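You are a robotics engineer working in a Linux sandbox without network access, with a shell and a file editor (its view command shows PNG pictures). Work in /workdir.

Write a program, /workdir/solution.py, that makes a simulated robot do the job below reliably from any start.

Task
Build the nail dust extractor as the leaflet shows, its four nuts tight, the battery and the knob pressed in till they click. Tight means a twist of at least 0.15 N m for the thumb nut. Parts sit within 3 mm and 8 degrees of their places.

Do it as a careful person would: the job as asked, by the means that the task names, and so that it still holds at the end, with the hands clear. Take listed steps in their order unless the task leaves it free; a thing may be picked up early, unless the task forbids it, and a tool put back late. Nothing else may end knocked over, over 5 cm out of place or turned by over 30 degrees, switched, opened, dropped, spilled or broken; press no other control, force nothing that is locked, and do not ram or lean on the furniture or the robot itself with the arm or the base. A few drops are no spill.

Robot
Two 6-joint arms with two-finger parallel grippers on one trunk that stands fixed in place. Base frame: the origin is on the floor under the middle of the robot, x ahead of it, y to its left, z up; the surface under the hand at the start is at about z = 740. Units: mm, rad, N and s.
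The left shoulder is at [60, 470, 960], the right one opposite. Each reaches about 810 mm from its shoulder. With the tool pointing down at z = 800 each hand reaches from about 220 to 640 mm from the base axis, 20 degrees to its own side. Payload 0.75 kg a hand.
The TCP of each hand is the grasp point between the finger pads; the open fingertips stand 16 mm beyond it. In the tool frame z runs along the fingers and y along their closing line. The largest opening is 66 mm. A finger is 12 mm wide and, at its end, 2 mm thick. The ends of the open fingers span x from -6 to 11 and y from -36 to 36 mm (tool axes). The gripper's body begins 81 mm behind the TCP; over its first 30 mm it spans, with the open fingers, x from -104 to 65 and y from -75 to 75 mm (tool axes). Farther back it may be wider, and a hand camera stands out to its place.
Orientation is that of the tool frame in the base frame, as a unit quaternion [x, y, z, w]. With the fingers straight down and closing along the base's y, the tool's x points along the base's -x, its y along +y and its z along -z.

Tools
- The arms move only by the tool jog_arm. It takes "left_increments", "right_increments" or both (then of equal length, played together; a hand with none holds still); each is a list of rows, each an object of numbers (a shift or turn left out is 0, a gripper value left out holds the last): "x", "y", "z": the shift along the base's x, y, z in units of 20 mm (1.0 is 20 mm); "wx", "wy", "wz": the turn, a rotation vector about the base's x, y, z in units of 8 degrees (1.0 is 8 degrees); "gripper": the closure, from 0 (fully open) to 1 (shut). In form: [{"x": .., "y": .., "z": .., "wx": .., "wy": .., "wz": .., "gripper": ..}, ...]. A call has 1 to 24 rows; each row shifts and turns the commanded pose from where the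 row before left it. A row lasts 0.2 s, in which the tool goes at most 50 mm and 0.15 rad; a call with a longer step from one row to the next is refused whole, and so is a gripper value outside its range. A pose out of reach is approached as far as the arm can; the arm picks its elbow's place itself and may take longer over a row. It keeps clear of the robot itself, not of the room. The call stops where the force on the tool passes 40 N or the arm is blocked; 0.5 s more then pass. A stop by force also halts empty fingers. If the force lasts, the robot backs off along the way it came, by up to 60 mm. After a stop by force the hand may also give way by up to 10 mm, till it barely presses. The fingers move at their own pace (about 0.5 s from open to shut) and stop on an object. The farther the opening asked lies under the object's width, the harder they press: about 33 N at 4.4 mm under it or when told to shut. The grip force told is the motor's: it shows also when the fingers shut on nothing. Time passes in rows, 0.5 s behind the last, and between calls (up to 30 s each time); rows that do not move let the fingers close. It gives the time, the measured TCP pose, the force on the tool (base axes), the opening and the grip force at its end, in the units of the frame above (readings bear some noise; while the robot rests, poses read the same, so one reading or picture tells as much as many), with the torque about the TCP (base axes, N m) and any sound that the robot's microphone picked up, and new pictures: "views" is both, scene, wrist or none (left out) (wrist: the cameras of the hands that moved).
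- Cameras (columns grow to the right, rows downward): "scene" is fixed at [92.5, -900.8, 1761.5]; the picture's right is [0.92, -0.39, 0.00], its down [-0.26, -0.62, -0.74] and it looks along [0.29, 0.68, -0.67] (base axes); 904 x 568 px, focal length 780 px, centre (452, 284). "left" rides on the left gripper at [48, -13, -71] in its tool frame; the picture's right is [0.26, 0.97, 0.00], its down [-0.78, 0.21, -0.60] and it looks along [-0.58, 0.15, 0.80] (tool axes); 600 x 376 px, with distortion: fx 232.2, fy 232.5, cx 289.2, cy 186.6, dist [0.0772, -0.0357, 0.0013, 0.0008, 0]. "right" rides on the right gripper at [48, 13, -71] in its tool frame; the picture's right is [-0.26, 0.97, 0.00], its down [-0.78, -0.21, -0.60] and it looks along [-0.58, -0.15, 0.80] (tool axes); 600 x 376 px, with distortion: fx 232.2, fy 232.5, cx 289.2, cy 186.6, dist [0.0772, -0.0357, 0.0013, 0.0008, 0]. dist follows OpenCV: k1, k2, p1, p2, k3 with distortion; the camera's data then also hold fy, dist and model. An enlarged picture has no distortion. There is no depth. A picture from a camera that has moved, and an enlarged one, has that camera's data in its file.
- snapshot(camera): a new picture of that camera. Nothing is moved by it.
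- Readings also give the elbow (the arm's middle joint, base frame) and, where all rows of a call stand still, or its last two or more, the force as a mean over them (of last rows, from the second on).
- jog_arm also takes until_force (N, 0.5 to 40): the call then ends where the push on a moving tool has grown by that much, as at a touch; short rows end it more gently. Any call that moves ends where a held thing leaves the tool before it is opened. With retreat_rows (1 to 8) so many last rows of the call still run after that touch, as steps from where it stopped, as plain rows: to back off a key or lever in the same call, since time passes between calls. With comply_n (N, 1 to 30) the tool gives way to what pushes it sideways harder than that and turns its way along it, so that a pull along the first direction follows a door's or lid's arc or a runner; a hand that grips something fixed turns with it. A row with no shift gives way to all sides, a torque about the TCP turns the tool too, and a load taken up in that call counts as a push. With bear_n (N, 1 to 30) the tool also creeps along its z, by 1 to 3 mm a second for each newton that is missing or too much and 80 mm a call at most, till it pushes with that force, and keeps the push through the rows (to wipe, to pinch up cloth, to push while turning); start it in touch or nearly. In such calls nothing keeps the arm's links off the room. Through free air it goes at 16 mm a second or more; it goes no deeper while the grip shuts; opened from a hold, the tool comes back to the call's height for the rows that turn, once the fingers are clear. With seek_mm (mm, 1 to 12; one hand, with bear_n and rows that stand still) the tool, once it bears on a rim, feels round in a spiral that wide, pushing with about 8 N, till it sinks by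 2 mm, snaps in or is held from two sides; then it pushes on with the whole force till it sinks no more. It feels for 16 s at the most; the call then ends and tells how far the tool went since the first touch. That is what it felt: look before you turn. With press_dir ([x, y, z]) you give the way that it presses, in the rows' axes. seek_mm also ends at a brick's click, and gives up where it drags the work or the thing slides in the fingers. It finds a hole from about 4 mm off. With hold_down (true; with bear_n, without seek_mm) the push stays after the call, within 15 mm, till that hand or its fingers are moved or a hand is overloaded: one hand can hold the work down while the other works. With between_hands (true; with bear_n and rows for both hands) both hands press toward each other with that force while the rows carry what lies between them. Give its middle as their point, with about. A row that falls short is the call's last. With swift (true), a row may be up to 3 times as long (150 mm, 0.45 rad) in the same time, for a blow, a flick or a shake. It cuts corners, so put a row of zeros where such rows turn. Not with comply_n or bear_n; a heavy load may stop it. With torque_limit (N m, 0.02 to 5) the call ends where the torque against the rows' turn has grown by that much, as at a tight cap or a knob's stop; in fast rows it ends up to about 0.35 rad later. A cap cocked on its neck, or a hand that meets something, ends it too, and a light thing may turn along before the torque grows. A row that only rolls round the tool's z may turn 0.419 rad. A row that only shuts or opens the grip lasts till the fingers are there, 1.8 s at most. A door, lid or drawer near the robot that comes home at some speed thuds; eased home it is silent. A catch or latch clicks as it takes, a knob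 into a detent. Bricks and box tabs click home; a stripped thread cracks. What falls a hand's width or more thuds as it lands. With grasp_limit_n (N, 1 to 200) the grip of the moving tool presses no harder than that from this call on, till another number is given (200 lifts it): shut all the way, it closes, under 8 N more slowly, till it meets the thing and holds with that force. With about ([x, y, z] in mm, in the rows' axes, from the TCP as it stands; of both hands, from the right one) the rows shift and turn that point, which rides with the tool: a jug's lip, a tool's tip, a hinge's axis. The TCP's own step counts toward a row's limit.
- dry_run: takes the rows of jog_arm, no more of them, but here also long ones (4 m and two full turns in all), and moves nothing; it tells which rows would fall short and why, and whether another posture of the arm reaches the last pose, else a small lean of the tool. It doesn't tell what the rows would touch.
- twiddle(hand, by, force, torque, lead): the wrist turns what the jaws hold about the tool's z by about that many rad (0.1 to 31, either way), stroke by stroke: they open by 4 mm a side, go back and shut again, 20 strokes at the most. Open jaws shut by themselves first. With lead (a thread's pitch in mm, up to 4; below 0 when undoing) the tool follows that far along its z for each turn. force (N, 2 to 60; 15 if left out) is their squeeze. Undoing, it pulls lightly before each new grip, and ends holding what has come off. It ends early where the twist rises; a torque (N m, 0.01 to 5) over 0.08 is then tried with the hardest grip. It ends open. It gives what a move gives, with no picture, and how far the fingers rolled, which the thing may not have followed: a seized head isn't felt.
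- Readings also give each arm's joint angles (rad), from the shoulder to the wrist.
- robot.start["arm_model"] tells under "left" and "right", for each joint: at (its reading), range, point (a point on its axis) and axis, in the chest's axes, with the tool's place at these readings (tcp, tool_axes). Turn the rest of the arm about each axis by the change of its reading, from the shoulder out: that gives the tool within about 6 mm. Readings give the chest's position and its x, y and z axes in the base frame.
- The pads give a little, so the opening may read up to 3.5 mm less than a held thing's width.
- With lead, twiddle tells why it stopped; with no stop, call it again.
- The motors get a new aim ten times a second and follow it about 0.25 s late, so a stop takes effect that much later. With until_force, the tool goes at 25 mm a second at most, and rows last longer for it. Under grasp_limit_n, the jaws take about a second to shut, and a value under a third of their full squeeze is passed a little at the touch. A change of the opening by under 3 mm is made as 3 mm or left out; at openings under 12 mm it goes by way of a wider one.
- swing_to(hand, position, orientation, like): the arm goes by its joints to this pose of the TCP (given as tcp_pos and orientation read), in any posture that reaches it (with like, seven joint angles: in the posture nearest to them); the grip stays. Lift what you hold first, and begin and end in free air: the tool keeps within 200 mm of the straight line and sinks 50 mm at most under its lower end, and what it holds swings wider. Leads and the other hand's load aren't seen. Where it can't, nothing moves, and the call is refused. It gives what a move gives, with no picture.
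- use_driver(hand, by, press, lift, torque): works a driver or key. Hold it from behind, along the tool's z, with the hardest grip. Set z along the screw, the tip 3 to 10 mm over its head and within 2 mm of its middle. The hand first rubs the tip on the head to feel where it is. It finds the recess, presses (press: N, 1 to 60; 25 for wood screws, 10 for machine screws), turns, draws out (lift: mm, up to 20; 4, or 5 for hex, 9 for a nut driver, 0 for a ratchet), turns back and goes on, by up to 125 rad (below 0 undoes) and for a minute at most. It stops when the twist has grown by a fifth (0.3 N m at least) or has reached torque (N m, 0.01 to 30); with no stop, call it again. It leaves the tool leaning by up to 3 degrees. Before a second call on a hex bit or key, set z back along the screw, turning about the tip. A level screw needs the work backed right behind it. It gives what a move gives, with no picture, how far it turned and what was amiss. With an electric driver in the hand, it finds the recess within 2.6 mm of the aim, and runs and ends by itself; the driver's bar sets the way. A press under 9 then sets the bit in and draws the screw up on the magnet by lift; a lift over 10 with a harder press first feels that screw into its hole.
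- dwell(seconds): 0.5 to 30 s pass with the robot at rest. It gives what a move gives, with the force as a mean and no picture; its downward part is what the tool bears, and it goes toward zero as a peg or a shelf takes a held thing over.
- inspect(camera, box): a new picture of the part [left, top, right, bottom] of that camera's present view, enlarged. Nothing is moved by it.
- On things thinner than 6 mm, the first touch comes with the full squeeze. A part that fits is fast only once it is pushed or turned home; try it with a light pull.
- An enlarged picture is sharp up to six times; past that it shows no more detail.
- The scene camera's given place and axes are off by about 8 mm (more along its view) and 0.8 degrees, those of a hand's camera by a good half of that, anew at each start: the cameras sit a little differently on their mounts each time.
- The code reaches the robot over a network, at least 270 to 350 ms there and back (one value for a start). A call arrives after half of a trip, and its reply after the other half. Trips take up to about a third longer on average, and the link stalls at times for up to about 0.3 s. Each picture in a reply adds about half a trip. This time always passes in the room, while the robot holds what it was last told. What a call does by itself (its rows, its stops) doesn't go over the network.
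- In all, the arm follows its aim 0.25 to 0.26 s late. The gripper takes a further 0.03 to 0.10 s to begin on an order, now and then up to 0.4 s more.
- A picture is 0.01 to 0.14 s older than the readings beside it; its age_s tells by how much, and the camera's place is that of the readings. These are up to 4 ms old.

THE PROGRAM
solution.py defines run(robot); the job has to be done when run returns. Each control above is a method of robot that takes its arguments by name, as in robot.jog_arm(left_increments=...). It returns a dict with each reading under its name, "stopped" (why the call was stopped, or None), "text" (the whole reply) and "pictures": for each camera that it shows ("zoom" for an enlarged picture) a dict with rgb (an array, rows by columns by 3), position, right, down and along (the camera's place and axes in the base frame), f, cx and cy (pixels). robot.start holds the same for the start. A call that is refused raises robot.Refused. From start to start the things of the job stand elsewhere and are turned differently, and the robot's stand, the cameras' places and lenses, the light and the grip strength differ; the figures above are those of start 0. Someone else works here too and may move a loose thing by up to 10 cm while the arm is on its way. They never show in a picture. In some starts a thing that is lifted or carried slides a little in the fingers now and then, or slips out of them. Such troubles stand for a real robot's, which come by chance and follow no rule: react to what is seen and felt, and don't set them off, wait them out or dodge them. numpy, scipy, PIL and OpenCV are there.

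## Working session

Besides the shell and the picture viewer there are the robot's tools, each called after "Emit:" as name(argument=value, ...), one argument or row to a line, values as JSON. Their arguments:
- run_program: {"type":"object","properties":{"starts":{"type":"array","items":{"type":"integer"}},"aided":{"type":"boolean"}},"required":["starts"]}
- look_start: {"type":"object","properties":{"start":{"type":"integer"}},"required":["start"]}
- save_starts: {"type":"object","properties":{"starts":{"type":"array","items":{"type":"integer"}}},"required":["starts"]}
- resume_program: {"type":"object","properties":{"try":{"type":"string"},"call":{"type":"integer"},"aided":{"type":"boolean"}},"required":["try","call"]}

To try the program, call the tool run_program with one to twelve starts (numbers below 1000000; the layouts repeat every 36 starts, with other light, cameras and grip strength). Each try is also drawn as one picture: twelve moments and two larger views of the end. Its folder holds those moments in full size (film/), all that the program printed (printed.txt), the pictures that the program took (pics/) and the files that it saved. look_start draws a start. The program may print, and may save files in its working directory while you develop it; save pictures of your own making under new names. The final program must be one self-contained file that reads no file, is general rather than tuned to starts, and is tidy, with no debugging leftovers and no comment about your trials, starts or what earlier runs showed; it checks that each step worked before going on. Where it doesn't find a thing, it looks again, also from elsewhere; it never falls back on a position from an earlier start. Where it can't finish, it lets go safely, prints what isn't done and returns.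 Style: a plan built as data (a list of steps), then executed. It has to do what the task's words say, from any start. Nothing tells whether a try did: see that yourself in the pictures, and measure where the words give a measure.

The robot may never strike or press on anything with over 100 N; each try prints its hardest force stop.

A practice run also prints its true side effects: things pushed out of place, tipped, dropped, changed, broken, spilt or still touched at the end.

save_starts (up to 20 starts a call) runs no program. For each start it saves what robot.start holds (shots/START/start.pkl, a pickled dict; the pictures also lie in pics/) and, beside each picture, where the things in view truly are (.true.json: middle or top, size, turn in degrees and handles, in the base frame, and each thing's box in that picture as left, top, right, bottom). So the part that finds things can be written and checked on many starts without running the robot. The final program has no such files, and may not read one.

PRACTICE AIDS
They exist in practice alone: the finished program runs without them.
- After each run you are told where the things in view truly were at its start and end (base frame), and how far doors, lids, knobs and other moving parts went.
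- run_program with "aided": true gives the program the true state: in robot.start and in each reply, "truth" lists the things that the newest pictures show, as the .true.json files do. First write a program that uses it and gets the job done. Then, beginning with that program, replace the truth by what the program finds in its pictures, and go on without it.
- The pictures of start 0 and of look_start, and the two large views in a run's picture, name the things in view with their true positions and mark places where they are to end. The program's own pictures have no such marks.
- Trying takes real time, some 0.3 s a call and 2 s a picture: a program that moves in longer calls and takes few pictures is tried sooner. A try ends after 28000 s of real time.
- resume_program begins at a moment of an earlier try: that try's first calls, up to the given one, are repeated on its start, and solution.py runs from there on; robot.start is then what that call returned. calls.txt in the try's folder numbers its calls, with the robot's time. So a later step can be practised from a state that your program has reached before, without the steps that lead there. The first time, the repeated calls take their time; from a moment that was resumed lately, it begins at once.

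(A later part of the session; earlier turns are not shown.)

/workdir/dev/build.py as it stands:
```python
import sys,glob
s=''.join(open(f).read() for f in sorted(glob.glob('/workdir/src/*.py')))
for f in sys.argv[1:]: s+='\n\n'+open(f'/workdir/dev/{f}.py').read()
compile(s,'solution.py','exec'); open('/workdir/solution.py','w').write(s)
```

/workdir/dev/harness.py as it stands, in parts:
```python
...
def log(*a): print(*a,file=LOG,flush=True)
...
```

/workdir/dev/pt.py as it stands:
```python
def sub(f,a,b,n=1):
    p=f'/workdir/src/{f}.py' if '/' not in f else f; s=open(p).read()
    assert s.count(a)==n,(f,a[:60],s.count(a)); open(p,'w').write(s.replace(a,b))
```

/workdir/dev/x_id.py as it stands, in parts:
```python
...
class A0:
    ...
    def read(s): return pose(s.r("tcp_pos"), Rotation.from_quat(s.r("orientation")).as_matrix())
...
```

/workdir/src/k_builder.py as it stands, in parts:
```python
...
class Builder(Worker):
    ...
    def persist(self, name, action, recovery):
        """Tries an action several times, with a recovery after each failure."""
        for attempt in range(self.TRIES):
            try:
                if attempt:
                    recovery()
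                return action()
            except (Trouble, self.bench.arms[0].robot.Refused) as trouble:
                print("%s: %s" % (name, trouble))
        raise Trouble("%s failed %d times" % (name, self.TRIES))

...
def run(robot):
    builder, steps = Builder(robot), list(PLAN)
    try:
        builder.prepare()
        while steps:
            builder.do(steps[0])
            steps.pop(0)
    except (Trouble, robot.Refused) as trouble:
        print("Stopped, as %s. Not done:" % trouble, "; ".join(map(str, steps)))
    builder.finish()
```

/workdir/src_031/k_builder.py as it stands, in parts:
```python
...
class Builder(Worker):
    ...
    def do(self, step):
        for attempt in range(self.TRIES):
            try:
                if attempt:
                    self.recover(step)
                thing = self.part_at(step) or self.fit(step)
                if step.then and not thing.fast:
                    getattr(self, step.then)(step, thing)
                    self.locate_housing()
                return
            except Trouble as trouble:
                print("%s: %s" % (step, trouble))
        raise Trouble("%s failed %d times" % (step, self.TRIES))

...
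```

```bash
cd /workdir && grep -h 'Error' runs/03[0-5]_start*/log.txt | sort | uniq -c; cat src/g_survey.py src/e_calibration.py
```

```text
      3 TypeError: unsupported operand type(s) for +: 'NoneType' and 'float'
      2 _pickle.PicklingError: Can't pickle <class '<run_path>.Kind'>: import of module '<run_path>' failed


# ---------------------------------------------------------------- finding the housing

HOUSING_CORNERS = np.array([(x, y, 60) for x in (-82, 132) for y in (-134, 82)])


def merit(fit):
    return fit.quality * min(1, fit.count / 300)


def find_housing(bench):
    """Looks over the table till the housing shows, and makes it the mark for the calibration."""
    arm = bench.arms[0]
    for place, lean in (((350, 100, 1040), 0), ((370, 200, 1060), 0.2), ((330, 30, 1060), 0.25), ((300, 150, 1080), 0.1)):
        bench.travel(arm, hand_pose(place, 0, lean))
        view = arm.look()
        guesses = search([view], HOUSING, grid([470, 80, TABLE], 130, 200, 8), np.radians(np.arange(-180, 180, 5.0)), 8)
        fit = max((Fit([view], HOUSING, guess, moved_spread(spread(9, 4), guess[:3, 3] - view.eye)
                       + spread([10, 10, 1], [0.1, 0.1, 4])) for _, guess in guesses), key=merit)
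        if merit(fit) > 0.48:
            bench.calibration.add_mark("housing", flat([*fit.pose[:2, 3], TABLE], yaw_of(fit.pose)))
            bench.calibration.add(arm, view, "housing", fit)
            bench.lay_out(bench.calibration.mark("housing"))
            return
    raise Trouble("the housing isn't to be seen")


def telling_poses(bench, arm, count):
    """Poses from which a view of the housing tells most about the arm."""
    calibration, options = bench.calibration, []
    target = carry(bench.housing, (20, -30, 50))
    for _ in range(2500):
        distance, *angles = bench.chance.uniform([200, -2, -0.4, -0.5], [420, 2, 0.8, 0.5])
        tool = bench.aimed(arm, target, distance, *angles)
        q = arm.easy_posture(tool)
        if q is not None and abs(q[3]) < 1 and len(options) < 250 and bench.room(carry(tool, arm.skin()), enough=70).min() > 60:
            camera = arm.camera(tool)
            noise = moved_spread(spread(0.25, 0.06), target - camera[:3, 3]) + spread(distance ** 2 / 3e5, distance / 3000)
            options.append((tool, calibration.miss(arm, q, "housing", camera, bench.housing)[1], noise))
    doubt, chosen = calibration.covariance, []
    while options and len(chosen) < count:
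        gains = [np.linalg.det(slopes @ doubt @ slopes.T + noise) / np.linalg.det(noise) for _, slopes, noise in options]
        tool, slopes, noise = options.pop(np.argmax(gains))
        doubt = doubt - doubt @ slopes.T @ np.linalg.solve(slopes @ doubt @ slopes.T + noise, slopes @ doubt)
        chosen.append(arm.posture(tool))
    return chosen


def sight_housing(bench, arm):
    """Adds the present view of the housing to the calibration, if it shows well."""
    view = arm.look()
    guess, doubt = bench.calibration.expect(arm, view, "housing")
    twists = bench.chance.multivariate_normal(np.zeros(6), doubt, 25 if np.trace(doubt[:3, :3]) > 50 else 2)
    starts = [guess] + [nudged(guess, twist, guess[:3, 3]) for twist in twists]
    fit = max((Fit([view], HOUSING, guess, doubt, start=start) for start in starts), key=merit)
    fit = Fit([arm.zoom(carry(fit.pose, HOUSING_CORNERS), 12), view], HOUSING, guess, doubt * 25, Fit.FINE, fit.pose)
    if merit(fit) > 0.48:
        bench.calibration.add(arm, view, "housing", fit)
        bench.lay_out(bench.calibration.mark("housing"))


def calibrate(bench):
    def missing():
        return 10 - sum(sighting[0] is arm for sighting in bench.calibration.sightings)

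    for arm in bench.arms:
        arm.anchor()
    if not bench.calibration.marks:
        find_housing(bench)
    for arm in bench.arms:
        for _ in range(3):
            postures = telling_poses(bench, arm, missing())
            while postures:
                q = postures.pop(np.argmin([np.abs(q - arm.aim).max() for q in postures]))
                goal = arm.chain.forward(q + arm.offsets)
                if bench.way(arm, goal) is not None:
                    bench.travel(arm, goal)
                    sight_housing(bench, arm)
        if missing() > 3:
            raise Trouble("the %s arm can't be calibrated" % arm.side)
        arm.slack = 1.5


# ---------------------------------------------------------------- finding the parts

def work_space(bench, height):
    """Spots where parts may lie: just over the table, and over what stands on it up to this height."""
    spots = grid(bench.middle + [35, -20, 12], 280, 560, 20)
    for _ in range(10):
        spots[bench.room(spots, MATS, 6) < 5, 2] += 10
    return spots[spots[:, 2] < TABLE + height]


def shows_well(view, spots):
    """Which spots lie near, steeply below, and in the part of the picture that the fingers leave free."""
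    sights = view.eye - spots
    return ((np.abs(view.project(spots) - [290, 56]) < [270, 46]).all(1) & (np.linalg.norm(sights, axis=1) < 430)
            & (np.linalg.norm(sights[:, :2], axis=1) < 0.9 * sights[:, 2]))


def sweep(bench, spots, strays):
    """Views that between them show these spots, but for so many stray ones."""
    lens = {arm: View(arm.lens, None) for arm in bench.arms}
    while len(spots) > strays:
        options = []
        for _ in range(600):
            arm = bench.arms[bench.chance.integers(2)]
            target = spots[bench.chance.integers(len(spots))]
            tool = bench.aimed(arm, target, *bench.chance.uniform([260, -1.6, -0.5], [340, 1.6, 0.7]))
            q, view = arm.easy_posture(tool), lens[arm]
            if q is not None:
                view.pose = arm.camera(tool)
                shown = shows_well(view, spots)
                effort = 1.5 + np.abs(q - arm.aim).max() + 2 * (arm in bench.away)
                options.append((shown.sum() / effort, arm, tool, shown))
        for _, arm, tool, shown in sorted(options, key=lambda option: -option[0])[:60]:
            shown &= bench.in_sight(arm.camera(tool)[:3, 3], spots, MATS)
            if shown.any() and bench.is_free(arm, tool) and bench.way(arm, tool) is not None:
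                break
        else:
            return
        bench.travel(arm, tool)
        spots = spots[~shown]
        yield arm.look()


def find_props(bench, views):
    """The mats and the leaflet, which the hands have to keep clear of."""
    for name, (shape, offset, reach) in PROPS.items():
        spot = bench.middle + offset
        near = [view.behind(bench.solids(but=["leaflet"])) for view in
                sorted(views, key=lambda view: -view.shows(spot + shape.edges[:, :3]).sum())[:8]]
        guesses = search(near, shape, grid(spot, *reach, 6), np.radians(np.arange(-24, 25, 2.0)), 4, 3)
        fit = max((Fit(near, shape, guess, spread([6, 6, 1], [0.1, 0.1, 2]), Fit.WIDE) for _, guess in guesses),
                  key=lambda fit: fit.support)
        if fit.quality > 0.25:
            yield name, (shape, flat([*fit.pose[:2, 3], TABLE], yaw_of(fit.pose)))


# ---------------------------------------------------------------- calibration

class Calibration:
    """Finds each arm's joint offsets and camera mount from its views of things that lie flat and still."""
    ARM_DOUBT = np.r_[0.03, 0.03, 0.04, 0.06, 0.04, 0.05, [4.0] * 3, [0.005] * 3]

    def __init__(self, arms):
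        self.arms = arms
        self.state = np.zeros(24)
        self.prior = self.state.copy()
        self.doubt = np.tile(self.ARM_DOUBT, 2)
        self.covariance = np.diag(self.doubt ** 2)
        self.marks, self.sightings = {}, []

    def add_mark(self, name, place):
        self.marks[name] = len(self.state)
        values = np.r_[place[:3, 3], yaw_of(place)]
        self.state, self.prior = np.r_[self.state, values], np.r_[self.prior, values]
        self.doubt = np.r_[self.doubt, 40, 40, 1.0, 0.2]
        self.solve(0)

    def mark(self, name, state=None):
        values = (self.state if state is None else state)[self.marks[name]:]
        return flat(values[:3], values[3])

    def seen_from(self, state, arm, angles, name):
        """The pose of a mark in the camera's frame."""
        values = state[12 * self.arms.index(arm):]
        camera = arm.chain.forward(angles + values[:6]) @ arm.nominal_mount @ pose(values[6:9], spin(values[9:12]))
        return inverse(camera) @ self.mark(name, state)

    def miss(self, arm, angles, name, camera, place):
        """How far the model puts a mark from this place, and how that changes with the model."""
        def error(state):
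            return twist_between(place, camera @ self.seen_from(state, arm, angles, name), place[:3, 3])
        now, slopes = error(self.state), np.zeros((6, len(self.state)))
        first = 12 * self.arms.index(arm)
        for i in [*range(first, first + 12), *range(self.marks[name], self.marks[name] + 4)]:
            slopes[:, i] = (error(self.state + 1e-5 * np.eye(len(self.state))[i]) - now) / 1e-5
        return now, slopes

    def expect(self, arm, view, name):
        """Where the view should show a mark, with the covariance of that."""
        place = self.mark(name)
        slopes = self.miss(arm, view.angles, name, view.pose, place)[1]
        return place, slopes @ self.covariance @ slopes.T + moved_spread(spread(1, 0.25), place[:3, 3] - view.eye)

    def add(self, arm, view, name, fit):
        floor = moved_spread(spread(0.25, 0.06), fit.pose[:3, 3] - view.eye) + spread(0.15, 0.06)
        covariance = np.linalg.inv(fit.information + np.linalg.inv(spread(100, 30))) * 4 + floor
        self.sightings.append((arm, view.angles, name, view.pose, fit.pose, np.linalg.inv(covariance)))
        self.solve()

    def solve(self, rounds=3):
        self.misfits = []
        for i in range(rounds + 1):
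            matrix, vector = np.diag(self.doubt ** -2.0), (self.prior - self.state) / self.doubt ** 2
            self.misfits = []
            for *sighting, weight in self.sightings:
                error, slopes = self.miss(*sighting)
                self.misfits.append(error @ weight @ error)
                weight = weight / (1 + (i > 0) * self.misfits[-1] / 20)
                matrix, vector = matrix + slopes.T @ weight @ slopes, vector - slopes.T @ weight @ error
            self.covariance = np.linalg.inv(matrix)
            if rounds:
                self.state = self.state + self.covariance @ vector
        for arm, values in zip(self.arms, self.state[:24].reshape(2, 12)):
            arm.offsets, arm.mount = values[:6].copy(), pose(values[6:9], spin(values[9:]))
```

```bash
cd /workdir && cat src/c_vision.py
```

```text
# ---------------------------------------------------------------- pictures

LIGHT = np.array([1, 1, 1]) / 3
BLUE, TEAL, GREEN = np.array([-0.7, 0, 0.7]), np.array([-0.9, 0.45, 0.45]), np.array([-0.5, 1, -0.5])
RED, YELLOW = np.array([1.6, -0.8, -0.8]), np.array([2.0, 2.0, -4.0])


def camera_pose(picture):
    axes = np.column_stack([picture["right"], picture["down"], picture["along"]])
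    return pose(picture["position"], Rotation.from_matrix(axes).as_matrix())


class View:
    """A picture with the place that it was taken from, and the solids that stand in its way."""

    def __init__(self, picture, place):
        self.rgb, self.pose = picture["rgb"], place
        self.height, self.width = self.rgb.shape[:2]
        self.focal = np.array([picture["f"], picture.get("fy", picture["f"])])
        self.centre = np.array([picture["cx"], picture["cy"]]) - 0.5
        self.lens = np.array(picture["dist"], float) if "dist" in picture else None
        self.tone = np.log(self.rgb.astype(np.float32) + 12)
        self.tool, self.angles, self.covers, self.tinted = None, None, [], True

    @property
    def eye(self):
        return self.pose[:3, 3]

    def depth(self, points):
        return (points - self.eye) @ self.pose[:3, 2]

    def project(self, points):
        local = (points - self.eye) @ self.pose[:3, :3]
        ray = local[..., :2] / np.maximum(local[..., 2:], 1)
        if self.lens is not None:
            k1, k2, p1, p2 = self.lens[:4]
            x, y = ray[..., 0], ray[..., 1]
            r = np.minimum(x * x + y * y, 2.2)
            gain = 1 + k1 * r + k2 * r * r
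            ray = np.stack([x * gain + 2 * p1 * x * y + p2 * (r + 2 * x * x),
                            y * gain + p1 * (r + 2 * y * y) + 2 * p2 * x * y], -1)
        return ray * self.focal + self.centre

    def rays(self, pixels):
        ray = (np.reshape(pixels, (-1, 1, 2)) - self.centre) / self.focal
        if self.lens is not None:
            ray = cv2.undistortPoints(ray, np.eye(3), self.lens)
        return np.c_[ray.reshape(-1, 2), np.ones(len(ray))] @ self.pose[:3, :3].T

    def on_level(self, pixels, z):
        rays = self.rays(pixels)
        return self.eye + rays * ((z - self.eye[2]) / np.minimum(rays[:, 2:], -1e-3))

    def sample(self, image, pixels):
        pixels = pixels.astype(np.float32)
        return cv2.remap(image, pixels[..., 0], pixels[..., 1], cv2.INTER_LINEAR, borderMode=cv2.BORDER_REPLICATE)

    def frames(self, pixels):
        x, y = pixels[..., 0], pixels[..., 1]
        return (x > 2) & (x < self.width - 3) & (y > 2) & (y < self.height - 3)

    def shows(self, points):
        """Which points lie in the picture with nothing in front of them."""
        shown = self.frames(self.project(points)) & (self.depth(points) > 20)
        for solid, place, grown in self.covers:
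            back = inverse(place)
            shown &= ~solid.hides(carry(back, points), carry(back, self.eye), grown)
        return shown

    def behind(self, solids):
        """The same view, with these placed solids known to stand in its way."""
        view = copy.copy(self)
        view.covers = self.covers + [(solid, place, 1.0) for solid, place in solids]
        return view

    def table_mask(self):
        """Which pixels show the table, or what stands on it."""
        pixels = np.stack(np.meshgrid(np.arange(3, self.width, 4), np.arange(3, self.height, 4)), -1)
        shown = self.shows(self.on_level(pixels, TABLE + 20)).reshape(pixels.shape[:2]).astype(np.uint8)
        return cv2.resize(shown, (self.width, self.height), interpolation=cv2.INTER_NEAREST)

    def patches(self):
        """The colour's name, the middle pixel and the area (square mm) of each coloured patch."""
        tone, table = cv2.GaussianBlur(self.tone, (0, 0), 1.0), self.table_mask() > 0
        light, hues = tone.mean(-1), -np.diff(tone, axis=-1)
        bright = table & (light >= np.percentile(light[table], 60)) & (light < 5.55) & (np.abs(hues).max(-1) < 0.12)
        red, yellow = np.moveaxis(hues - (np.median(hues[bright], 0) if bright.any() else 0), -1, 0)
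        dark = light < np.percentile(light[table], 80) - 0.95
        yellower = yellow - cv2.morphologyEx(yellow, cv2.MORPH_OPEN, np.ones((21, 21), np.uint8))
        masks = {"blue": (red < -0.2) & (yellow < -0.19), "teal": (red < -0.2) & (np.abs(yellow) < 0.15),
                 "copper": (red > 0.1) & (yellow > 0.025) & ~dark, "pink": (red > 0.18) & (yellow < 0.01) & ~dark,
                 "cream": (yellower > 0.042) & (yellow > 0.03) & (np.abs(red - 0.02) < 0.05) & ~dark,
                 "black": cv2.morphologyEx(np.uint8(dark), cv2.MORPH_OPEN, np.ones((11, 11), np.uint8)) > 0}
        for colour, mask in masks.items():
            _, _, sizes, middles = cv2.connectedComponentsWithStats(np.uint8(mask & table))
            for count, middle in zip(sizes[1:, 4], middles[1:]):
                a, b, c = self.on_level(middle + np.array([[0, 0], [1, 0], [0, 1]]), TABLE + 12)
                yield colour, middle, count * np.linalg.norm(np.cross(b - a, c - a))

    def edge_maps(self, slack):
        """For each of eight directions, how strong an edge runs within slack pixels."""
        tone = cv2.GaussianBlur(self.tone, (0, 0), 0.9)
        dx, dy = cv2.Sobel(tone, cv2.CV_32F, 1, 0) / 4, cv2.Sobel(tone, cv2.CV_32F, 0, 1) / 4
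        steps = np.array([contrast(dx * x + dy * y) for x, y, _ in compass(16)[:8].astype(np.float32)])
        steps *= steps > 0.9 * steps.max(0)
        disc = cv2.getStructuringElement(cv2.MORPH_ELLIPSE, (2 * slack + 1,) * 2)
        return np.array([cv2.GaussianBlur(cv2.dilate(s * s / (s * s + 0.005), disc), (0, 0), slack * 0.7) for s in steps])


def contrast(step):
    """Size of a step in log colour, with a change of hue counted more than one of brightness."""
    grey = step.mean(-1)
    return np.sqrt(grey ** 2 + 2 * ((step - grey[..., None]) ** 2).sum(-1))


def edge_rows(points, along, towards=(0, 0, 0), tint=(0, 0, 0)):
    """Edge points with their direction, one of their sides, and the tint that this side has more of (if known)."""
    return np.hstack([np.broadcast_to(column, (len(points), 3)) for column in (points, along, towards, tint)])


class Shape:
    """The edges of a part in its own frame, and its solids."""

    def __init__(self, step=None, solids=()):
        self.step = step
        self.edges = self.near_edges = np.zeros((0, 12))
        self.solids, self.drums, self.blocks = list(solids), [], []

    def points_between(self, a, b):
        a, b = np.array(a, float), np.array(b, float)
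        count = max(2, int(np.linalg.norm(b - a) / self.step))
        return a + (np.arange(count)[:, None] + 0.5) / count * (b - a), unit(b - a)

    def line(self, a, b, *side):
        self.edges = np.vstack([self.edges, edge_rows(*self.points_between(a, b), *side)])

    def rectangle(self, xs, ys, z, tint=(0, 0, 0), corner=0.0):
        """The inside has more of the tint."""
        for x, inwards in zip(xs, (1, -1)):
            self.line((x, ys[0] + corner, z), (x, ys[1] - corner, z), (inwards, 0, 0), tint)
        for y, inwards in zip(ys, (1, -1)):
            self.line((xs[0] + corner, y, z), (xs[1] - corner, y, z), (0, inwards, 0), tint)

    def rim(self, x, y, z, radius, tint):
        out = compass(max(12, int(2 * np.pi * radius / self.step)))
        return edge_rows([x, y, z] + radius * out, np.cross(UP, out), -out, tint)

    def circle(self, x, y, z, radius, tint=(0, 0, 0)):
        self.edges = np.vstack([self.edges, self.rim(x, y, z, radius, tint)])

    def lips(self, *rectangle):
        """The inner edges of a rim, which are sharp only where one looks over the rim."""
        count = len(self.edges)
        self.rectangle(*rectangle)
        self.edges, self.near_edges = self.edges[:count], self.edges[count:]

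    def drum(self, x, y, radius, heights, tint=None):
        """An upright cylinder; without a tint, only its flanks count as edges."""
        self.drums.append((x, y, radius, heights, tint))
        self.solids.append(Solid([[x, y, z] + radius * out for z in np.subtract(heights, (0, 0.5)) for out in compass(12)]))

    def block(self, half_x, half_y, heights, rounding, corner, tint, levels=(-1, 1)):
        """A box whose level edges and upright corners are rounded; levels tells if its foot and its top count."""
        half = np.array([half_x, half_y, (heights[1] - heights[0]) / 2])
        self.blocks.append((np.mean(heights) * UP, half, (rounding, rounding, corner), tint, levels))
        self.solids.append(box((-half_x, half_x), (-half_y, half_y), np.subtract(heights, (0, 0.5))))

    def drum_outline(self, eye, x, y, radius, heights, tint):
        away = np.r_[eye[:2] - [x, y], 0]
        ratio = radius / (np.linalg.norm(away) + 1e-9)
        for side in (1, -1) if ratio < 0.7 else ():
            out = unit(away) * ratio + side * np.cross(UP, unit(away)) * np.sqrt(1 - ratio ** 2)
            ends = [[x, y, z] + radius * out for z in heights]
            yield edge_rows(*self.points_between(*ends), -out, (0, 0, 0) if tint is None else tint)
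        for z, outwards in zip(heights, (-1, 1)) if tint is not None else ():
            rows = self.rim(x, y, z, radius, tint)
            flank_seen = ((eye - rows[:, :3]) * rows[:, 6:9]).sum(1) < 0
            yield rows[flank_seen != ((eye[2] - z) * outwards > 0)]

    def block_outline(self, eye, middle, half, roundings, tint, levels):
        for axis, others in enumerate(([1, 2], [0, 2], [0, 1])):
            along, rounding = np.eye(3)[axis], roundings[axis]
            length = half[axis] - roundings[2 if axis < 2 else 0]
            for signs in itertools.product((1, -1), levels if axis < 2 else (1, -1)):
                corner = np.zeros(3)
                corner[others] = (half[others] - rounding) * signs
                sight = (eye - middle - corner) * (1 - along)
                out = unit(np.cross(along, sight))
                out = out * np.sign(out @ corner) + sight * rounding / (sight @ sight)
                if (out[others] * signs > 0).all():
                    ends = [middle + corner + rounding * out + end * length * along for end in (-1, 1)]
                    yield edge_rows(*self.points_between(*ends), -out, tint)

    def visible(self, eye):
        """The edge rows that can be seen from the eye."""
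        near = self.near_edges[((eye - self.near_edges[:, :3]) * self.near_edges[:, 6:9]).sum(1) < 0.05 * eye[2]]
        edges = np.vstack([self.edges, near, *(rows for drum in self.drums for rows in self.drum_outline(eye, *drum))])
        for solid in self.solids:
            edges = edges[~solid.hides(edges[:, :3], eye, -0.3)]
        return np.vstack([edges, *(rows for block in self.blocks for rows in self.block_outline(eye, *block))])


def edge_pixels(view, shape, place):
    """Points, pixels, normals and tint steps of a shape's edges that the view shows."""
    edges = shape.visible(carry(inverse(place), view.eye))
    edges = edges[view.shows(carry(place, edges[:, :3]))]
    points = carry(place, edges[:, :3])
    pixels = view.project(points)
    along = view.project(points + 0.3 * edges[:, 3:6] @ place[:3, :3].T) - pixels
    normals = along[:, ::-1] * [-1, 1] / (np.linalg.norm(along, axis=1)[:, None] + 1e-9)
    towards = view.project(points + 0.3 * edges[:, 6:9] @ place[:3, :3].T) - pixels
    return points, pixels, normals, edges[:, 9:] * np.sign((towards * normals).sum(1))[:, None]


def edge_candidates(view, pixels, normals, tints, reach, stride):
    """Offsets and weights of the picture's edges along each normal."""
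    offsets = np.arange(-reach - 2, reach + 3) * stride
    across = pixels[:, None] + normals[:, None] * offsets[None, :, None]
    along = (normals[:, ::-1] * [1, -1])[:, None]
    profile = sum(view.sample(view.tone, across + k * along) for k in (-3, -1.5, 0, 1.5, 3)) / 5
    step = profile[:, 2:] - profile[:, :-2]
    size = np.where(tints.any(1)[:, None] & view.tinted, (step * tints[:, None]).sum(2), contrast(step))
    before, here, after = size[:, :-2], size[:, 1:-1], size[:, 2:]
    peak = (here > before) & (here >= after) & (here > 0) & view.frames(across[:, 2:-2])
    fraction = 0.5 * (before - after) / np.minimum(before - 2 * here + after, -1e-9)
    return offsets[2:-2] + peak * fraction * stride, peak * (here ** 2 / (here ** 2 + 0.06 ** 2)) ** 1.5


class Fit:
    """A shape's pose as its edges in some views tell it, given a guess and that guess's covariance."""
    WIDE, NEAR, FINE = (9, 7, 5, 3.5, 2.5, 1.7, 1.2, 1), (4, 3, 2, 1.4, 1), (2, 1.4, 1)

    def __init__(self, views, shape, guess, covariance, blurs=NEAR, start=None, stride=1.0):
        self.pose = guess if start is None else start
        pivot = guess[:3, 3]
        self.support, self.count, self.information = 0.0, 0, np.zeros((6, 6))
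        prior = np.linalg.inv(covariance)
        for blur in np.multiply(blurs, stride):
            slopes, offsets, weights = [], [], []
            for view in views:
                points, pixels, normals, tints = edge_pixels(view, shape, self.pose)
                if len(points):
                    push = np.stack([((view.project(points + 0.05 * axis) - pixels) * normals).sum(1) / 0.05
                                     for axis in np.eye(3)], 1)
                    slopes.append(np.c_[push, np.cross(points - pivot, push)])
                    found = edge_candidates(view, pixels, normals, tints, int(2.5 * blur / stride) + 2, stride)
                    offsets.append(found[0])
                    weights.append(found[1])
            if not slopes:
                self.support, self.count = 0.0, 0
                break
            slopes, offsets, weights = np.vstack(slopes), np.vstack(offsets), np.vstack(weights)
            so_far, twist = twist_between(guess, self.pose, pivot), np.zeros(6)
            for _ in range(4):
                likely = weights * np.exp(-0.5 * ((offsets - (slopes @ twist)[:, None]) / blur) ** 2)
                total = likely.sum(1)
                trust = 0.3 * total / (total + 0.15) / blur ** 2
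                aim = (likely * offsets).sum(1) / (total + 1e-9)
                self.information = slopes.T @ (slopes * trust[:, None])
                twist = np.linalg.solve(self.information + prior, slopes.T @ (trust * aim) - prior @ so_far)
            self.pose = nudged(self.pose, twist, pivot)
            self.support, self.count = likely.max(1).sum(), len(likely)

    @property
    def quality(self):
        return self.support / (self.count + 5)


def search(views, shape, places, yaws, keep=5, slack=2, stance=np.eye(4)):
    """The poses among these places and yaws at which the shape's edges best meet the pictures' edges, with scores."""
    scores, counts = np.zeros((2, len(yaws), len(places)))
    middle = places.mean(0)
    for view in views:
        maps, mask = view.edge_maps(slack), view.table_mask()
        for i, yaw in enumerate(yaws):
            turned = flat((0, 0, 0), yaw) @ stance
            edges = shape.visible(carry(inverse(turned), view.eye - middle))
            edges = edges[::len(edges) // 120 + 1]
            points = places[:, None] + carry(turned, edges[:, :3])
            pixels = view.project(points)
            along = view.project(points + edges[:, 3:6] @ turned[:3, :3].T) - pixels
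            bins = np.rint(np.arctan2(along[..., 0], -along[..., 1]) * 8 / np.pi).astype(int) % 8
            framed = view.frames(pixels)
            x, y = (np.rint(pixels) * framed[..., None]).astype(int).transpose(2, 0, 1)
            shown = framed * mask[y, x]
            scores[i] += (maps[bins, y, x] * shown).mean(1)
            counts[i] += shown.mean(1)
    scores /= counts + 0.3
    best = []
    for _ in range(keep):
        i, j = np.unravel_index(scores.argmax(), scores.shape)
        best.append((scores[i, j], flat(places[j], yaws[i]) @ stance))
        near = np.linalg.norm(places - places[j], axis=1) < 3 * shape.step
        scores[np.ix_(np.abs(wrapped(yaws - yaws[i])) < 0.2, near)] = -1
    return best
```

```bash
cd /workdir && python - <<'E'
exec(open('/workdir/dev/pt.py').read())
sub('k_builder',"except (Trouble, self.bench.arms[0].robot.Refused) as trouble:","except Exception as trouble:")
sub('k_builder',"except (Trouble, robot.Refused) as trouble:","except Trouble as trouble:")
open('/workdir/dev/x_log.py','a').write('''
import builtins,sys
def print(*a):
    builtins.print(*a); e=sys.exc_info()[1]
    if e and not isinstance(e,Trouble): log('ODD',traceback.format_exc())
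''')
E
python dev/build.py harness x_log x_full && rm -rf src_036 && cp -r src src_036
```

```text
(no output)
```

Emit:
run_program(
  starts=[72,74,75,76,78,79,80,81,82,83,93,100],
)

```text
start 72: the program crashed; ended at 0 s after 0 calls; force stops 0; side effects: none; picture: runs/036_start72/film.png
truly, at the start (base frame, mm): extractor housing middle [511.0, 155.0, 784.0], turned -89.0 degrees; fan damper middle [341.0, 471.0, 745.0], turned 39.0 degrees; fan damper middle [413.0, 342.0, 753.0], turned -103.0 degrees; fan damper middle [346.0, 161.0, 745.0], turned 131.0 degrees; frame spacer middle [424.0, 544.0, 753.0], turned -102.0 degrees; fan damper middle [370.0, 283.0, 745.0], turned 19.0 degrees; frame spacer middle [482.0, 359.0, 753.0], turned -69.0 degrees; extractor fan middle [538.0, 620.0, 760.0], turned -126.0 degrees; filter frame middle [563.0, 406.0, 759.0], turned -90.0 degrees; filter cassette middle [494.0, -249.0, 758.0], turned 118.0 degrees; filter cassette middle [683.0, -291.0, 755.0], turned -144.0 degrees; extractor grille middle [566.0, -67.0, 763.0], turned -88.0 degrees; wrist rest middle [355.0, -106.0, 761.0], turned -101.0 degrees; thumb nut middle [445.0, -18.0, 755.0], turned 148.0 degrees; thumb nut middle [370.0, 56.0, 747.0], turned -100.0 degrees; thumb nut middle [320.0, 49.0, 747.0], turned -48.0 degrees
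truly, at the end (base frame, mm): extractor housing middle [511.0, 155.0, 784.0], turned -89.0 degrees; fan damper middle [341.0, 471.0, 745.0], turned 39.0 degrees; fan damper middle [413.0, 342.0, 753.0], turned -103.0 degrees; fan damper middle [346.0, 161.0, 745.0], turned 131.0 degrees; frame spacer middle [424.0, 544.0, 753.0], turned -102.0 degrees; fan damper middle [370.0, 283.0, 745.0], turned 19.0 degrees; frame spacer middle [482.0, 359.0, 753.0], turned -69.0 degrees; extractor fan middle [538.0, 620.0, 760.0], turned -126.0 degrees; filter frame middle [563.0, 406.0, 759.0], turned -90.0 degrees; filter cassette middle [494.0, -249.0, 758.0], turned 118.0 degrees; filter cassette middle [683.0, -291.0, 755.0], turned -144.0 degrees; extractor grille middle [566.0, -67.0, 763.0], turned -88.0 degrees; wrist rest middle [355.0, -106.0, 761.0], turned -101.0 degrees; thumb nut middle [445.0, -18.0, 755.0], turned 148.0 degrees; thumb nut middle [370.0, 56.0, 747.0], turned -100.0 degrees; thumb nut middle [320.0, 49.0, 747.0], turned -48.0 degrees
.persist("the calibration", lambda: calibrate(self.bench), self.clear_hands)
                                            ~~~~~~~~~^^^^^^^^^^^^
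  File "solution.py", line 1311, in calibrate
    arm.anchor()
    ~~~~~~~~~~^^
  File "solution.py", line 2518, in g
    if before: before(self,*a,**k)
               ~~~~~~^^^^^^^^^^^^^
  File "solution.py", line 2564, in <lambda>
    wrap(Arm,'anchor',lambda s: log('   anchor',PX.n,s.side,s.error[:3]),lambda s,r: log('   anchored',s.adrift,s.error[:3]))
                                ~~~^^^^^^^^^^^^^^^^^^^^^^^^^^^^^^^^^^^^^
  File "solution.py", line 2442, in log
    def log(*a): print(*a,file=LOG,flush=True)
                 ~~~~~^^^^^^^^^^^^^^^^^^^^^^^^
TypeError: print() got an unexpected keyword argument 'file'

During handling of the above exception, another exception occurred:

Traceback (most recent call last):
  File "solution.py", line 2492, in run
    try: main(PX)
         ~~~~^^^^
  File "solution.py", line 2578, in main
    w=Builder(P); w.prepare(); checkpoint(P,w,'00'); TRACE[0]=1
                  ~~~~~~~~~^^
  File "solution.py", line 2249, in prepare
    self.persist("the calibration", lambda: calibrate(self.bench), self.clear_hands)
    ~~~~~~~~~~~~^^^^^^^^^^^^^^^^^^^^^^^^^^^^^^^^^^^^^^^^^^^^^^^^^^^^^^^^^^^^^^^^^^^^
  File "solution.py", line 2245, in persist
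    print("%s: %s" % (name, trouble))
    ~~~~~^^^^^^^^^^^^^^^^^^^^^^^^^^^^
  File "solution.py", line 2574, in print
    if e and not isinstance(e,Trouble): log('ODD',traceback.format_exc())
                                        ~~~^^^^^^^^^^^^^^^^^^^^^^^^^^^^^^
  File "solution.py", line 2442, in log
    def log(*a): print(*a,file=LOG,flush=True)
                 ~~~~~^^^^^^^^^^^^^^^^^^^^^^^^
TypeError: print() got an unexpected keyword argument 'file'

During handling of the above exception, another exception occurred:

Traceback (most recent call last):
  File "solution.py", line 2493, in run
    except Exception: log(traceback.format_exc()); print(traceback.format_exc()[-300:])
                      ~~~^^^^^^^^^^^^^^^^^^^^^^^^
  File "solution.py", line 2442, in log
    def log(*a): print(*a,file=LOG,flush=True)
                 ~~~~~^^^^^^^^^^^^^^^^^^^^^^^^
TypeError: print() got an unexpected keyword argument 'file'

start 74: the program crashed; ended at 0 s after 0 calls; force stops 0; side effects: none; picture: runs/036_start74/film.png
truly, at the start (base frame, mm): extractor housing middle [510.0, 50.0, 784.0], turned -90.0 degrees; fan damper middle [341.0, 213.0, 745.0], turned 61.0 degrees; frame spacer middle [340.0, 298.0, 745.0], turned 108.0 degrees; fan damper middle [369.0, 32.0, 745.0], turned 57.0 degrees; frame spacer middle [405.0, 333.0, 753.0], turned 150.0 degrees; fan damper middle [378.0, 93.0, 745.0], turned -88.0 degrees; frame spacer middle [348.0, 79.0, 745.0], turned 108.0 degrees; fan damper middle [379.0, 536.0, 745.0], turned -38.0 degrees; frame spacer middle [434.0, 281.0, 753.0], turned -111.0 degrees; extractor fan middle [579.0, 484.0, 760.0], turned -141.0 degrees; filter frame middle [608.0, 288.0, 759.0], turned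 154.0 degrees; filter cassette middle [500.0, -368.0, 758.0], turned -161.0 degrees; filter cassette middle [680.0, -387.0, 756.0], turned 43.0 degrees; extractor grille middle [589.0, -182.0, 763.0], turned -95.0 degrees; wrist rest middle [422.0, -286.0, 763.0], turned -95.0 degrees; thumb nut middle [321.0, -243.0, 747.0], turned -157.0 degrees
truly, at the end (base frame, mm): extractor housing middle [510.0, 50.0, 784.0], turned -90.0 degrees; fan damper middle [341.0, 213.0, 745.0], turned 61.0 degrees; frame spacer middle [340.0, 298.0, 745.0], turned 108.0 degrees; fan damper middle [369.0, 32.0, 745.0], turned 57.0 degrees; frame spacer middle [405.0, 333.0, 753.0], turned 150.0 degrees; fan damper middle [378.0, 93.0, 745.0], turned -88.0 degrees; frame spacer middle [348.0, 79.0, 745.0], turned 108.0 degrees; fan damper middle [379.0, 536.0, 745.0], turned -38.0 degrees; frame spacer middle [434.0, 281.0, 753.0], turned -111.0 degrees; extractor fan middle [579.0, 484.0, 760.0], turned -141.0 degrees; filter frame middle [608.0, 288.0, 759.0], turned 154.0 degrees; filter cassette middle [500.0, -368.0, 758.0], turned -161.0 degrees; filter cassette middle [680.0, -387.0, 756.0], turned 43.0 degrees; extractor grille middle [589.0, -182.0, 763.0], turned -95.0 degrees; wrist rest middle [422.0, -286.0, 763.0], turned -95.0 degrees; thumb nut middle [321.0, -243.0, 747.0], turned -157.0 degrees
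.persist("the calibration", lambda: calibrate(self.bench), self.clear_hands)
                                            ~~~~~~~~~^^^^^^^^^^^^
  File "solution.py", line 1311, in calibrate
    arm.anchor()
    ~~~~~~~~~~^^
  File "solution.py", line 2518, in g
    if before: before(self,*a,**k)
               ~~~~~~^^^^^^^^^^^^^
  File "solution.py", line 2564, in <lambda>
    wrap(Arm,'anchor',lambda s: log('   anchor',PX.n,s.side,s.error[:3]),lambda s,r: log('   anchored',s.adrift,s.error[:3]))
                                ~~~^^^^^^^^^^^^^^^^^^^^^^^^^^^^^^^^^^^^^
  File "solution.py", line 2442, in log
    def log(*a): print(*a,file=LOG,flush=True)
                 ~~~~~^^^^^^^^^^^^^^^^^^^^^^^^
TypeError: print() got an unexpected keyword argument 'file'

During handling of the above exception, another exception occurred:

Traceback (most recent call last):
  File "solution.py", line 2492, in run
    try: main(PX)
         ~~~~^^^^
  File "solution.py", line 2578, in main
    w=Builder(P); w.prepare(); checkpoint(P,w,'00'); TRACE[0]=1
                  ~~~~~~~~~^^
  File "solution.py", line 2249, in prepare
    self.persist("the calibration", lambda: calibrate(self.bench), self.clear_hands)
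    ~~~~~~~~~~~~^^^^^^^^^^^^^^^^^^^^^^^^^^^^^^^^^^^^^^^^^^^^^^^^^^^^^^^^^^^^^^^^^^^^
  File "solution.py", line 2245, in persist
    print("%s: %s" % (name, trouble))
    ~~~~~^^^^^^^^^^^^^^^^^^^^^^^^^^^^
  File "solution.py", line 2574, in print
    if e and not isinstance(e,Trouble): log('ODD',traceback.format_exc())
                                        ~~~^^^^^^^^^^^^^^^^^^^^^^^^^^^^^^
  File "solution.py", line 2442, in log
    def log(*a): print(*a,file=LOG,flush=True)
                 ~~~~~^^^^^^^^^^^^^^^^^^^^^^^^
TypeError: print() got an unexpected keyword argument 'file'

During handling of the above exception, another exception occurred:

Traceback (most recent call last):
  File "solution.py", line 2493, in run
    except Exception: log(traceback.format_exc()); print(traceback.format_exc()[-300:])
                      ~~~^^^^^^^^^^^^^^^^^^^^^^^^
  File "solution.py", line 2442, in log
    def log(*a): print(*a,file=LOG,flush=True)
                 ~~~~~^^^^^^^^^^^^^^^^^^^^^^^^
TypeError: print() got an unexpected keyword argument 'file'

start 75: the program crashed; ended at 0 s after 0 calls; force stops 0; side effects: none; picture: runs/036_start75/film.png
truly, at the start (base frame, mm): extractor housing middle [460.0, 50.0, 784.0], turned -90.0 degrees; fan damper middle [328.0, 175.0, 745.0], turned 109.0 degrees; frame spacer middle [294.0, 521.0, 745.0], turned -44.0 degrees; fan damper middle [378.0, 351.0, 753.0], turned -157.0 degrees; frame spacer middle [289.0, 71.0, 745.0], turned 72.0 degrees; fan damper middle [328.0, 514.0, 745.0], turned 172.0 degrees; frame spacer middle [292.0, 145.0, 745.0], turned -89.0 degrees; extractor fan middle [441.0, 520.0, 758.0], turned 31.0 degrees; filter frame middle [570.0, 240.0, 759.0], turned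 -8.0 degrees; filter cassette middle [560.0, -442.0, 750.0], turned 98.0 degrees; filter cassette middle [707.0, -266.0, 750.0], turned 117.0 degrees; extractor grille middle [502.0, -173.0, 763.0], turned -90.0 degrees; wrist rest middle [362.0, -253.0, 763.0], turned 93.0 degrees; thumb nut middle [300.0, 106.0, 747.0], turned 95.0 degrees; thumb nut middle [281.0, -7.0, 747.0], turned -70.0 degrees; thumb nut middle [277.0, -301.0, 747.0], turned -163.0 degrees
truly, at the end (base frame, mm): extractor housing middle [460.0, 50.0, 784.0], turned -90.0 degrees; fan damper middle [328.0, 175.0, 745.0], turned 109.0 degrees; frame spacer middle [294.0, 521.0, 745.0], turned -44.0 degrees; fan damper middle [378.0, 351.0, 753.0], turned -157.0 degrees; frame spacer middle [289.0, 71.0, 745.0], turned 72.0 degrees; fan damper middle [328.0, 514.0, 745.0], turned 172.0 degrees; frame spacer middle [292.0, 145.0, 745.0], turned -89.0 degrees; extractor fan middle [441.0, 520.0, 758.0], turned 31.0 degrees; filter frame middle [570.0, 240.0, 759.0], turned -8.0 degrees; filter cassette middle [560.0, -442.0, 750.0], turned 98.0 degrees; filter cassette middle [707.0, -266.0, 750.0], turned 117.0 degrees; extractor grille middle [502.0, -173.0, 763.0], turned -90.0 degrees; wrist rest middle [362.0, -253.0, 763.0], turned 93.0 degrees; thumb nut middle [300.0, 106.0, 747.0], turned 95.0 degrees; thumb nut middle [281.0, -7.0, 747.0], turned -70.0 degrees; thumb nut middle [277.0, -301.0, 747.0], turned -163.0 degrees
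.persist("the calibration", lambda: calibrate(self.bench), self.clear_hands)
                                            ~~~~~~~~~^^^^^^^^^^^^
  File "solution.py", line 1311, in calibrate
    arm.anchor()
    ~~~~~~~~~~^^
  File "solution.py", line 2518, in g
    if before: before(self,*a,**k)
               ~~~~~~^^^^^^^^^^^^^
  File "solution.py", line 2564, in <lambda>
    wrap(Arm,'anchor',lambda s: log('   anchor',PX.n,s.side,s.error[:3]),lambda s,r: log('   anchored',s.adrift,s.error[:3]))
                                ~~~^^^^^^^^^^^^^^^^^^^^^^^^^^^^^^^^^^^^^
  File "solution.py", line 2442, in log
    def log(*a): print(*a,file=LOG,flush=True)
                 ~~~~~^^^^^^^^^^^^^^^^^^^^^^^^
TypeError: print() got an unexpected keyword argument 'file'

During handling of the above exception, another exception occurred:

Traceback (most recent call last):
  File "solution.py", line 2492, in run
    try: main(PX)
         ~~~~^^^^
  File "solution.py", line 2578, in main
    w=Builder(P); w.prepare(); checkpoint(P,w,'00'); TRACE[0]=1
                  ~~~~~~~~~^^
  File "solution.py", line 2249, in prepare
    self.persist("the calibration", lambda: calibrate(self.bench), self.clear_hands)
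    ~~~~~~~~~~~~^^^^^^^^^^^^^^^^^^^^^^^^^^^^^^^^^^^^^^^^^^^^^^^^^^^^^^^^^^^^^^^^^^^^
  File "solution.py", line 2245, in persist
    print("%s: %s" % (name, trouble))
    ~~~~~^^^^^^^^^^^^^^^^^^^^^^^^^^^^
  File "solution.py", line 2574, in print
    if e and not isinstance(e,Trouble): log('ODD',traceback.format_exc())
                                        ~~~^^^^^^^^^^^^^^^^^^^^^^^^^^^^^^
  File "solution.py", line 2442, in log
    def log(*a): print(*a,file=LOG,flush=True)
                 ~~~~~^^^^^^^^^^^^^^^^^^^^^^^^
TypeError: print() got an unexpected keyword argument 'file'

During handling of the above exception, another exception occurred:

Traceback (most recent call last):
  File "solution.py", line 2493, in run
    except Exception: log(traceback.format_exc()); print(traceback.format_exc()[-300:])
                      ~~~^^^^^^^^^^^^^^^^^^^^^^^^
  File "solution.py", line 2442, in log
    def log(*a): print(*a,file=LOG,flush=True)
                 ~~~~~^^^^^^^^^^^^^^^^^^^^^^^^
TypeError: print() got an unexpected keyword argument 'file'

start 76: the program crashed; ended at 0 s after 0 calls; force stops 0; side effects: none; picture: runs/036_start76/film.png
truly, at the start (base frame, mm): extractor housing middle [460.0, 50.0, 784.0], turned -90.0 degrees; fan damper middle [278.0, 324.0, 745.0], turned 105.0 degrees; frame spacer middle [379.0, 558.0, 745.0], turned -104.0 degrees; fan damper middle [387.0, 473.0, 753.0], turned 12.0 degrees; frame spacer middle [401.0, 234.0, 753.0], turned 34.0 degrees; fan damper middle [339.0, 212.0, 753.0], turned -75.0 degrees; frame spacer middle [288.0, 50.0, 745.0], turned 113.0 degrees; fan damper middle [428.0, 534.0, 745.0], turned 95.0 degrees; frame spacer middle [281.0, 169.0, 745.0], turned 21.0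 degrees; extractor fan middle [550.0, 469.0, 760.0], turned -176.0 degrees; filter frame middle [528.0, 250.0, 759.0], turned 15.0 degrees; filter cassette middle [546.0, -289.0, 758.0], turned -90.0 degrees; filter cassette middle [566.0, -388.0, 757.0], turned 52.0 degrees; extractor grille middle [502.0, -173.0, 763.0], turned -90.0 degrees; wrist rest middle [344.0, -291.0, 763.0], turned -90.0 degrees; thumb nut middle [322.0, -175.0, 755.0], turned 113.0 degrees
truly, at the end (base frame, mm): extractor housing middle [460.0, 50.0, 784.0], turned -90.0 degrees; fan damper middle [278.0, 324.0, 745.0], turned 105.0 degrees; frame spacer middle [379.0, 558.0, 745.0], turned -104.0 degrees; fan damper middle [387.0, 473.0, 753.0], turned 12.0 degrees; frame spacer middle [401.0, 234.0, 753.0], turned 34.0 degrees; fan damper middle [339.0, 212.0, 753.0], turned -75.0 degrees; frame spacer middle [288.0, 50.0, 745.0], turned 113.0 degrees; fan damper middle [428.0, 534.0, 745.0], turned 95.0 degrees; frame spacer middle [281.0, 169.0, 745.0], turned 21.0 degrees; extractor fan middle [550.0, 469.0, 760.0], turned -176.0 degrees; filter frame middle [528.0, 250.0, 759.0], turned 15.0 degrees; filter cassette middle [546.0, -289.0, 758.0], turned -90.0 degrees; filter cassette middle [566.0, -388.0, 757.0], turned 52.0 degrees; extractor grille middle [502.0, -173.0, 763.0], turned -90.0 degrees; wrist rest middle [344.0, -291.0, 763.0], turned -90.0 degrees; thumb nut middle [322.0, -175.0, 755.0], turned 113.0 degrees
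.persist("the calibration", lambda: calibrate(self.bench), self.clear_hands)
                                            ~~~~~~~~~^^^^^^^^^^^^
  File "solution.py", line 1311, in calibrate
    arm.anchor()
    ~~~~~~~~~~^^
  File "solution.py", line 2518, in g
    if before: before(self,*a,**k)
               ~~~~~~^^^^^^^^^^^^^
  File "solution.py", line 2564, in <lambda>
    wrap(Arm,'anchor',lambda s: log('   anchor',PX.n,s.side,s.error[:3]),lambda s,r: log('   anchored',s.adrift,s.error[:3]))
                                ~~~^^^^^^^^^^^^^^^^^^^^^^^^^^^^^^^^^^^^^
  File "solution.py", line 2442, in log
    def log(*a): print(*a,file=LOG,flush=True)
                 ~~~~~^^^^^^^^^^^^^^^^^^^^^^^^
TypeError: print() got an unexpected keyword argument 'file'

During handling of the above exception, another exception occurred:

Traceback (most recent call last):
  File "solution.py", line 2492, in run
    try: main(PX)
         ~~~~^^^^
  File "solution.py", line 2578, in main
    w=Builder(P); w.prepare(); checkpoint(P,w,'00'); TRACE[0]=1
                  ~~~~~~~~~^^
  File "solution.py", line 2249, in prepare
    self.persist("the calibration", lambda: calibrate(self.bench), self.clear_hands)
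    ~~~~~~~~~~~~^^^^^^^^^^^^^^^^^^^^^^^^^^^^^^^^^^^^^^^^^^^^^^^^^^^^^^^^^^^^^^^^^^^^
  File "solution.py", line 2245, in persist
    print("%s: %s" % (name, trouble))
    ~~~~~^^^^^^^^^^^^^^^^^^^^^^^^^^^^
  File "solution.py", line 2574, in print
    if e and not isinstance(e,Trouble): log('ODD',traceback.format_exc())
                                        ~~~^^^^^^^^^^^^^^^^^^^^^^^^^^^^^^
  File "solution.py", line 2442, in log
    def log(*a): print(*a,file=LOG,flush=True)
                 ~~~~~^^^^^^^^^^^^^^^^^^^^^^^^
TypeError: print() got an unexpected keyword argument 'file'

During handling of the above exception, another exception occurred:

Traceback (most recent call last):
  File "solution.py", line 2493, in run
    except Exception: log(traceback.format_exc()); print(traceback.format_exc()[-300:])
                      ~~~^^^^^^^^^^^^^^^^^^^^^^^^
  File "solution.py", line 2442, in log
    def log(*a): print(*a,file=LOG,flush=True)
                 ~~~~~^^^^^^^^^^^^^^^^^^^^^^^^
TypeError: print() got an unexpected keyword argument 'file'

start 78: the program crashed; ended at 0 s after 0 calls; force stops 0; side effects: none; picture: runs/036_start78/film.png
truly, at the start (base frame, mm): extractor housing middle [475.0, -9.0, 784.0], turned -93.0 degrees; fan damper middle [280.0, 263.0, 745.0], turned 111.0 degrees; frame spacer middle [288.0, 329.0, 745.0], turned -177.0 degrees; fan damper middle [294.0, 71.0, 745.0], turned 24.0 degrees; frame spacer middle [403.0, 145.0, 753.0], turned -179.0 degrees; fan damper middle [269.0, -8.0, 745.0], turned -175.0 degrees; frame spacer middle [389.0, 519.0, 745.0], turned 159.0 degrees; fan damper middle [369.0, 254.0, 753.0], turned 172.0 degrees; frame spacer middle [277.0, 398.0, 745.0], turned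 -102.0 degrees; extractor fan middle [574.0, 409.0, 760.0], turned 56.0 degrees; filter frame middle [576.0, 202.0, 759.0], turned -20.0 degrees; filter cassette middle [386.0, -478.0, 750.0], turned -81.0 degrees; filter cassette middle [581.0, -370.0, 758.0], turned 92.0 degrees; extractor grille middle [502.0, -223.0, 763.0], turned -90.0 degrees; wrist rest middle [363.0, -314.0, 763.0], turned 92.0 degrees; thumb nut middle [455.0, 141.0, 755.0], turned 125.0 degrees
truly, at the end (base frame, mm): extractor housing middle [475.0, -9.0, 784.0], turned -93.0 degrees; fan damper middle [280.0, 263.0, 745.0], turned 111.0 degrees; frame spacer middle [288.0, 329.0, 745.0], turned -177.0 degrees; fan damper middle [294.0, 71.0, 745.0], turned 24.0 degrees; frame spacer middle [403.0, 145.0, 753.0], turned -179.0 degrees; fan damper middle [269.0, -8.0, 745.0], turned -175.0 degrees; frame spacer middle [389.0, 519.0, 745.0], turned 159.0 degrees; fan damper middle [369.0, 254.0, 753.0], turned 172.0 degrees; frame spacer middle [277.0, 398.0, 745.0], turned -102.0 degrees; extractor fan middle [574.0, 409.0, 760.0], turned 56.0 degrees; filter frame middle [576.0, 202.0, 759.0], turned -20.0 degrees; filter cassette middle [386.0, -478.0, 750.0], turned -81.0 degrees; filter cassette middle [581.0, -370.0, 758.0], turned 92.0 degrees; extractor grille middle [502.0, -223.0, 763.0], turned -90.0 degrees; wrist rest middle [363.0, -314.0, 763.0], turned 92.0 degrees; thumb nut middle [455.0, 141.0, 755.0], turned 125.0 degrees
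.persist("the calibration", lambda: calibrate(self.bench), self.clear_hands)
                                            ~~~~~~~~~^^^^^^^^^^^^
  File "solution.py", line 1311, in calibrate
    arm.anchor()
    ~~~~~~~~~~^^
  File "solution.py", line 2518, in g
    if before: before(self,*a,**k)
               ~~~~~~^^^^^^^^^^^^^
  File "solution.py", line 2564, in <lambda>
    wrap(Arm,'anchor',lambda s: log('   anchor',PX.n,s.side,s.error[:3]),lambda s,r: log('   anchored',s.adrift,s.error[:3]))
                                ~~~^^^^^^^^^^^^^^^^^^^^^^^^^^^^^^^^^^^^^
  File "solution.py", line 2442, in log
    def log(*a): print(*a,file=LOG,flush=True)
                 ~~~~~^^^^^^^^^^^^^^^^^^^^^^^^
TypeError: print() got an unexpected keyword argument 'file'

During handling of the above exception, another exception occurred:

Traceback (most recent call last):
  File "solution.py", line 2492, in run
    try: main(PX)
         ~~~~^^^^
  File "solution.py", line 2578, in main
    w=Builder(P); w.prepare(); checkpoint(P,w,'00'); TRACE[0]=1
                  ~~~~~~~~~^^
  File "solution.py", line 2249, in prepare
    self.persist("the calibration", lambda: calibrate(self.bench), self.clear_hands)
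    ~~~~~~~~~~~~^^^^^^^^^^^^^^^^^^^^^^^^^^^^^^^^^^^^^^^^^^^^^^^^^^^^^^^^^^^^^^^^^^^^
  File "solution.py", line 2245, in persist
    print("%s: %s" % (name, trouble))
    ~~~~~^^^^^^^^^^^^^^^^^^^^^^^^^^^^
  File "solution.py", line 2574, in print
    if e and not isinstance(e,Trouble): log('ODD',traceback.format_exc())
                                        ~~~^^^^^^^^^^^^^^^^^^^^^^^^^^^^^^
  File "solution.py", line 2442, in log
    def log(*a): print(*a,file=LOG,flush=True)
                 ~~~~~^^^^^^^^^^^^^^^^^^^^^^^^
TypeError: print() got an unexpected keyword argument 'file'

During handling of the above exception, another exception occurred:

Traceback (most recent call last):
  File "solution.py", line 2493, in run
    except Exception: log(traceback.format_exc()); print(traceback.format_exc()[-300:])
                      ~~~^^^^^^^^^^^^^^^^^^^^^^^^
  File "solution.py", line 2442, in log
    def log(*a): print(*a,file=LOG,flush=True)
                 ~~~~~^^^^^^^^^^^^^^^^^^^^^^^^
TypeError: print() got an unexpected keyword argument 'file'

start 79: the program crashed; ended at 0 s after 0 calls; force stops 0; side effects: none; picture: runs/036_start79/film.png
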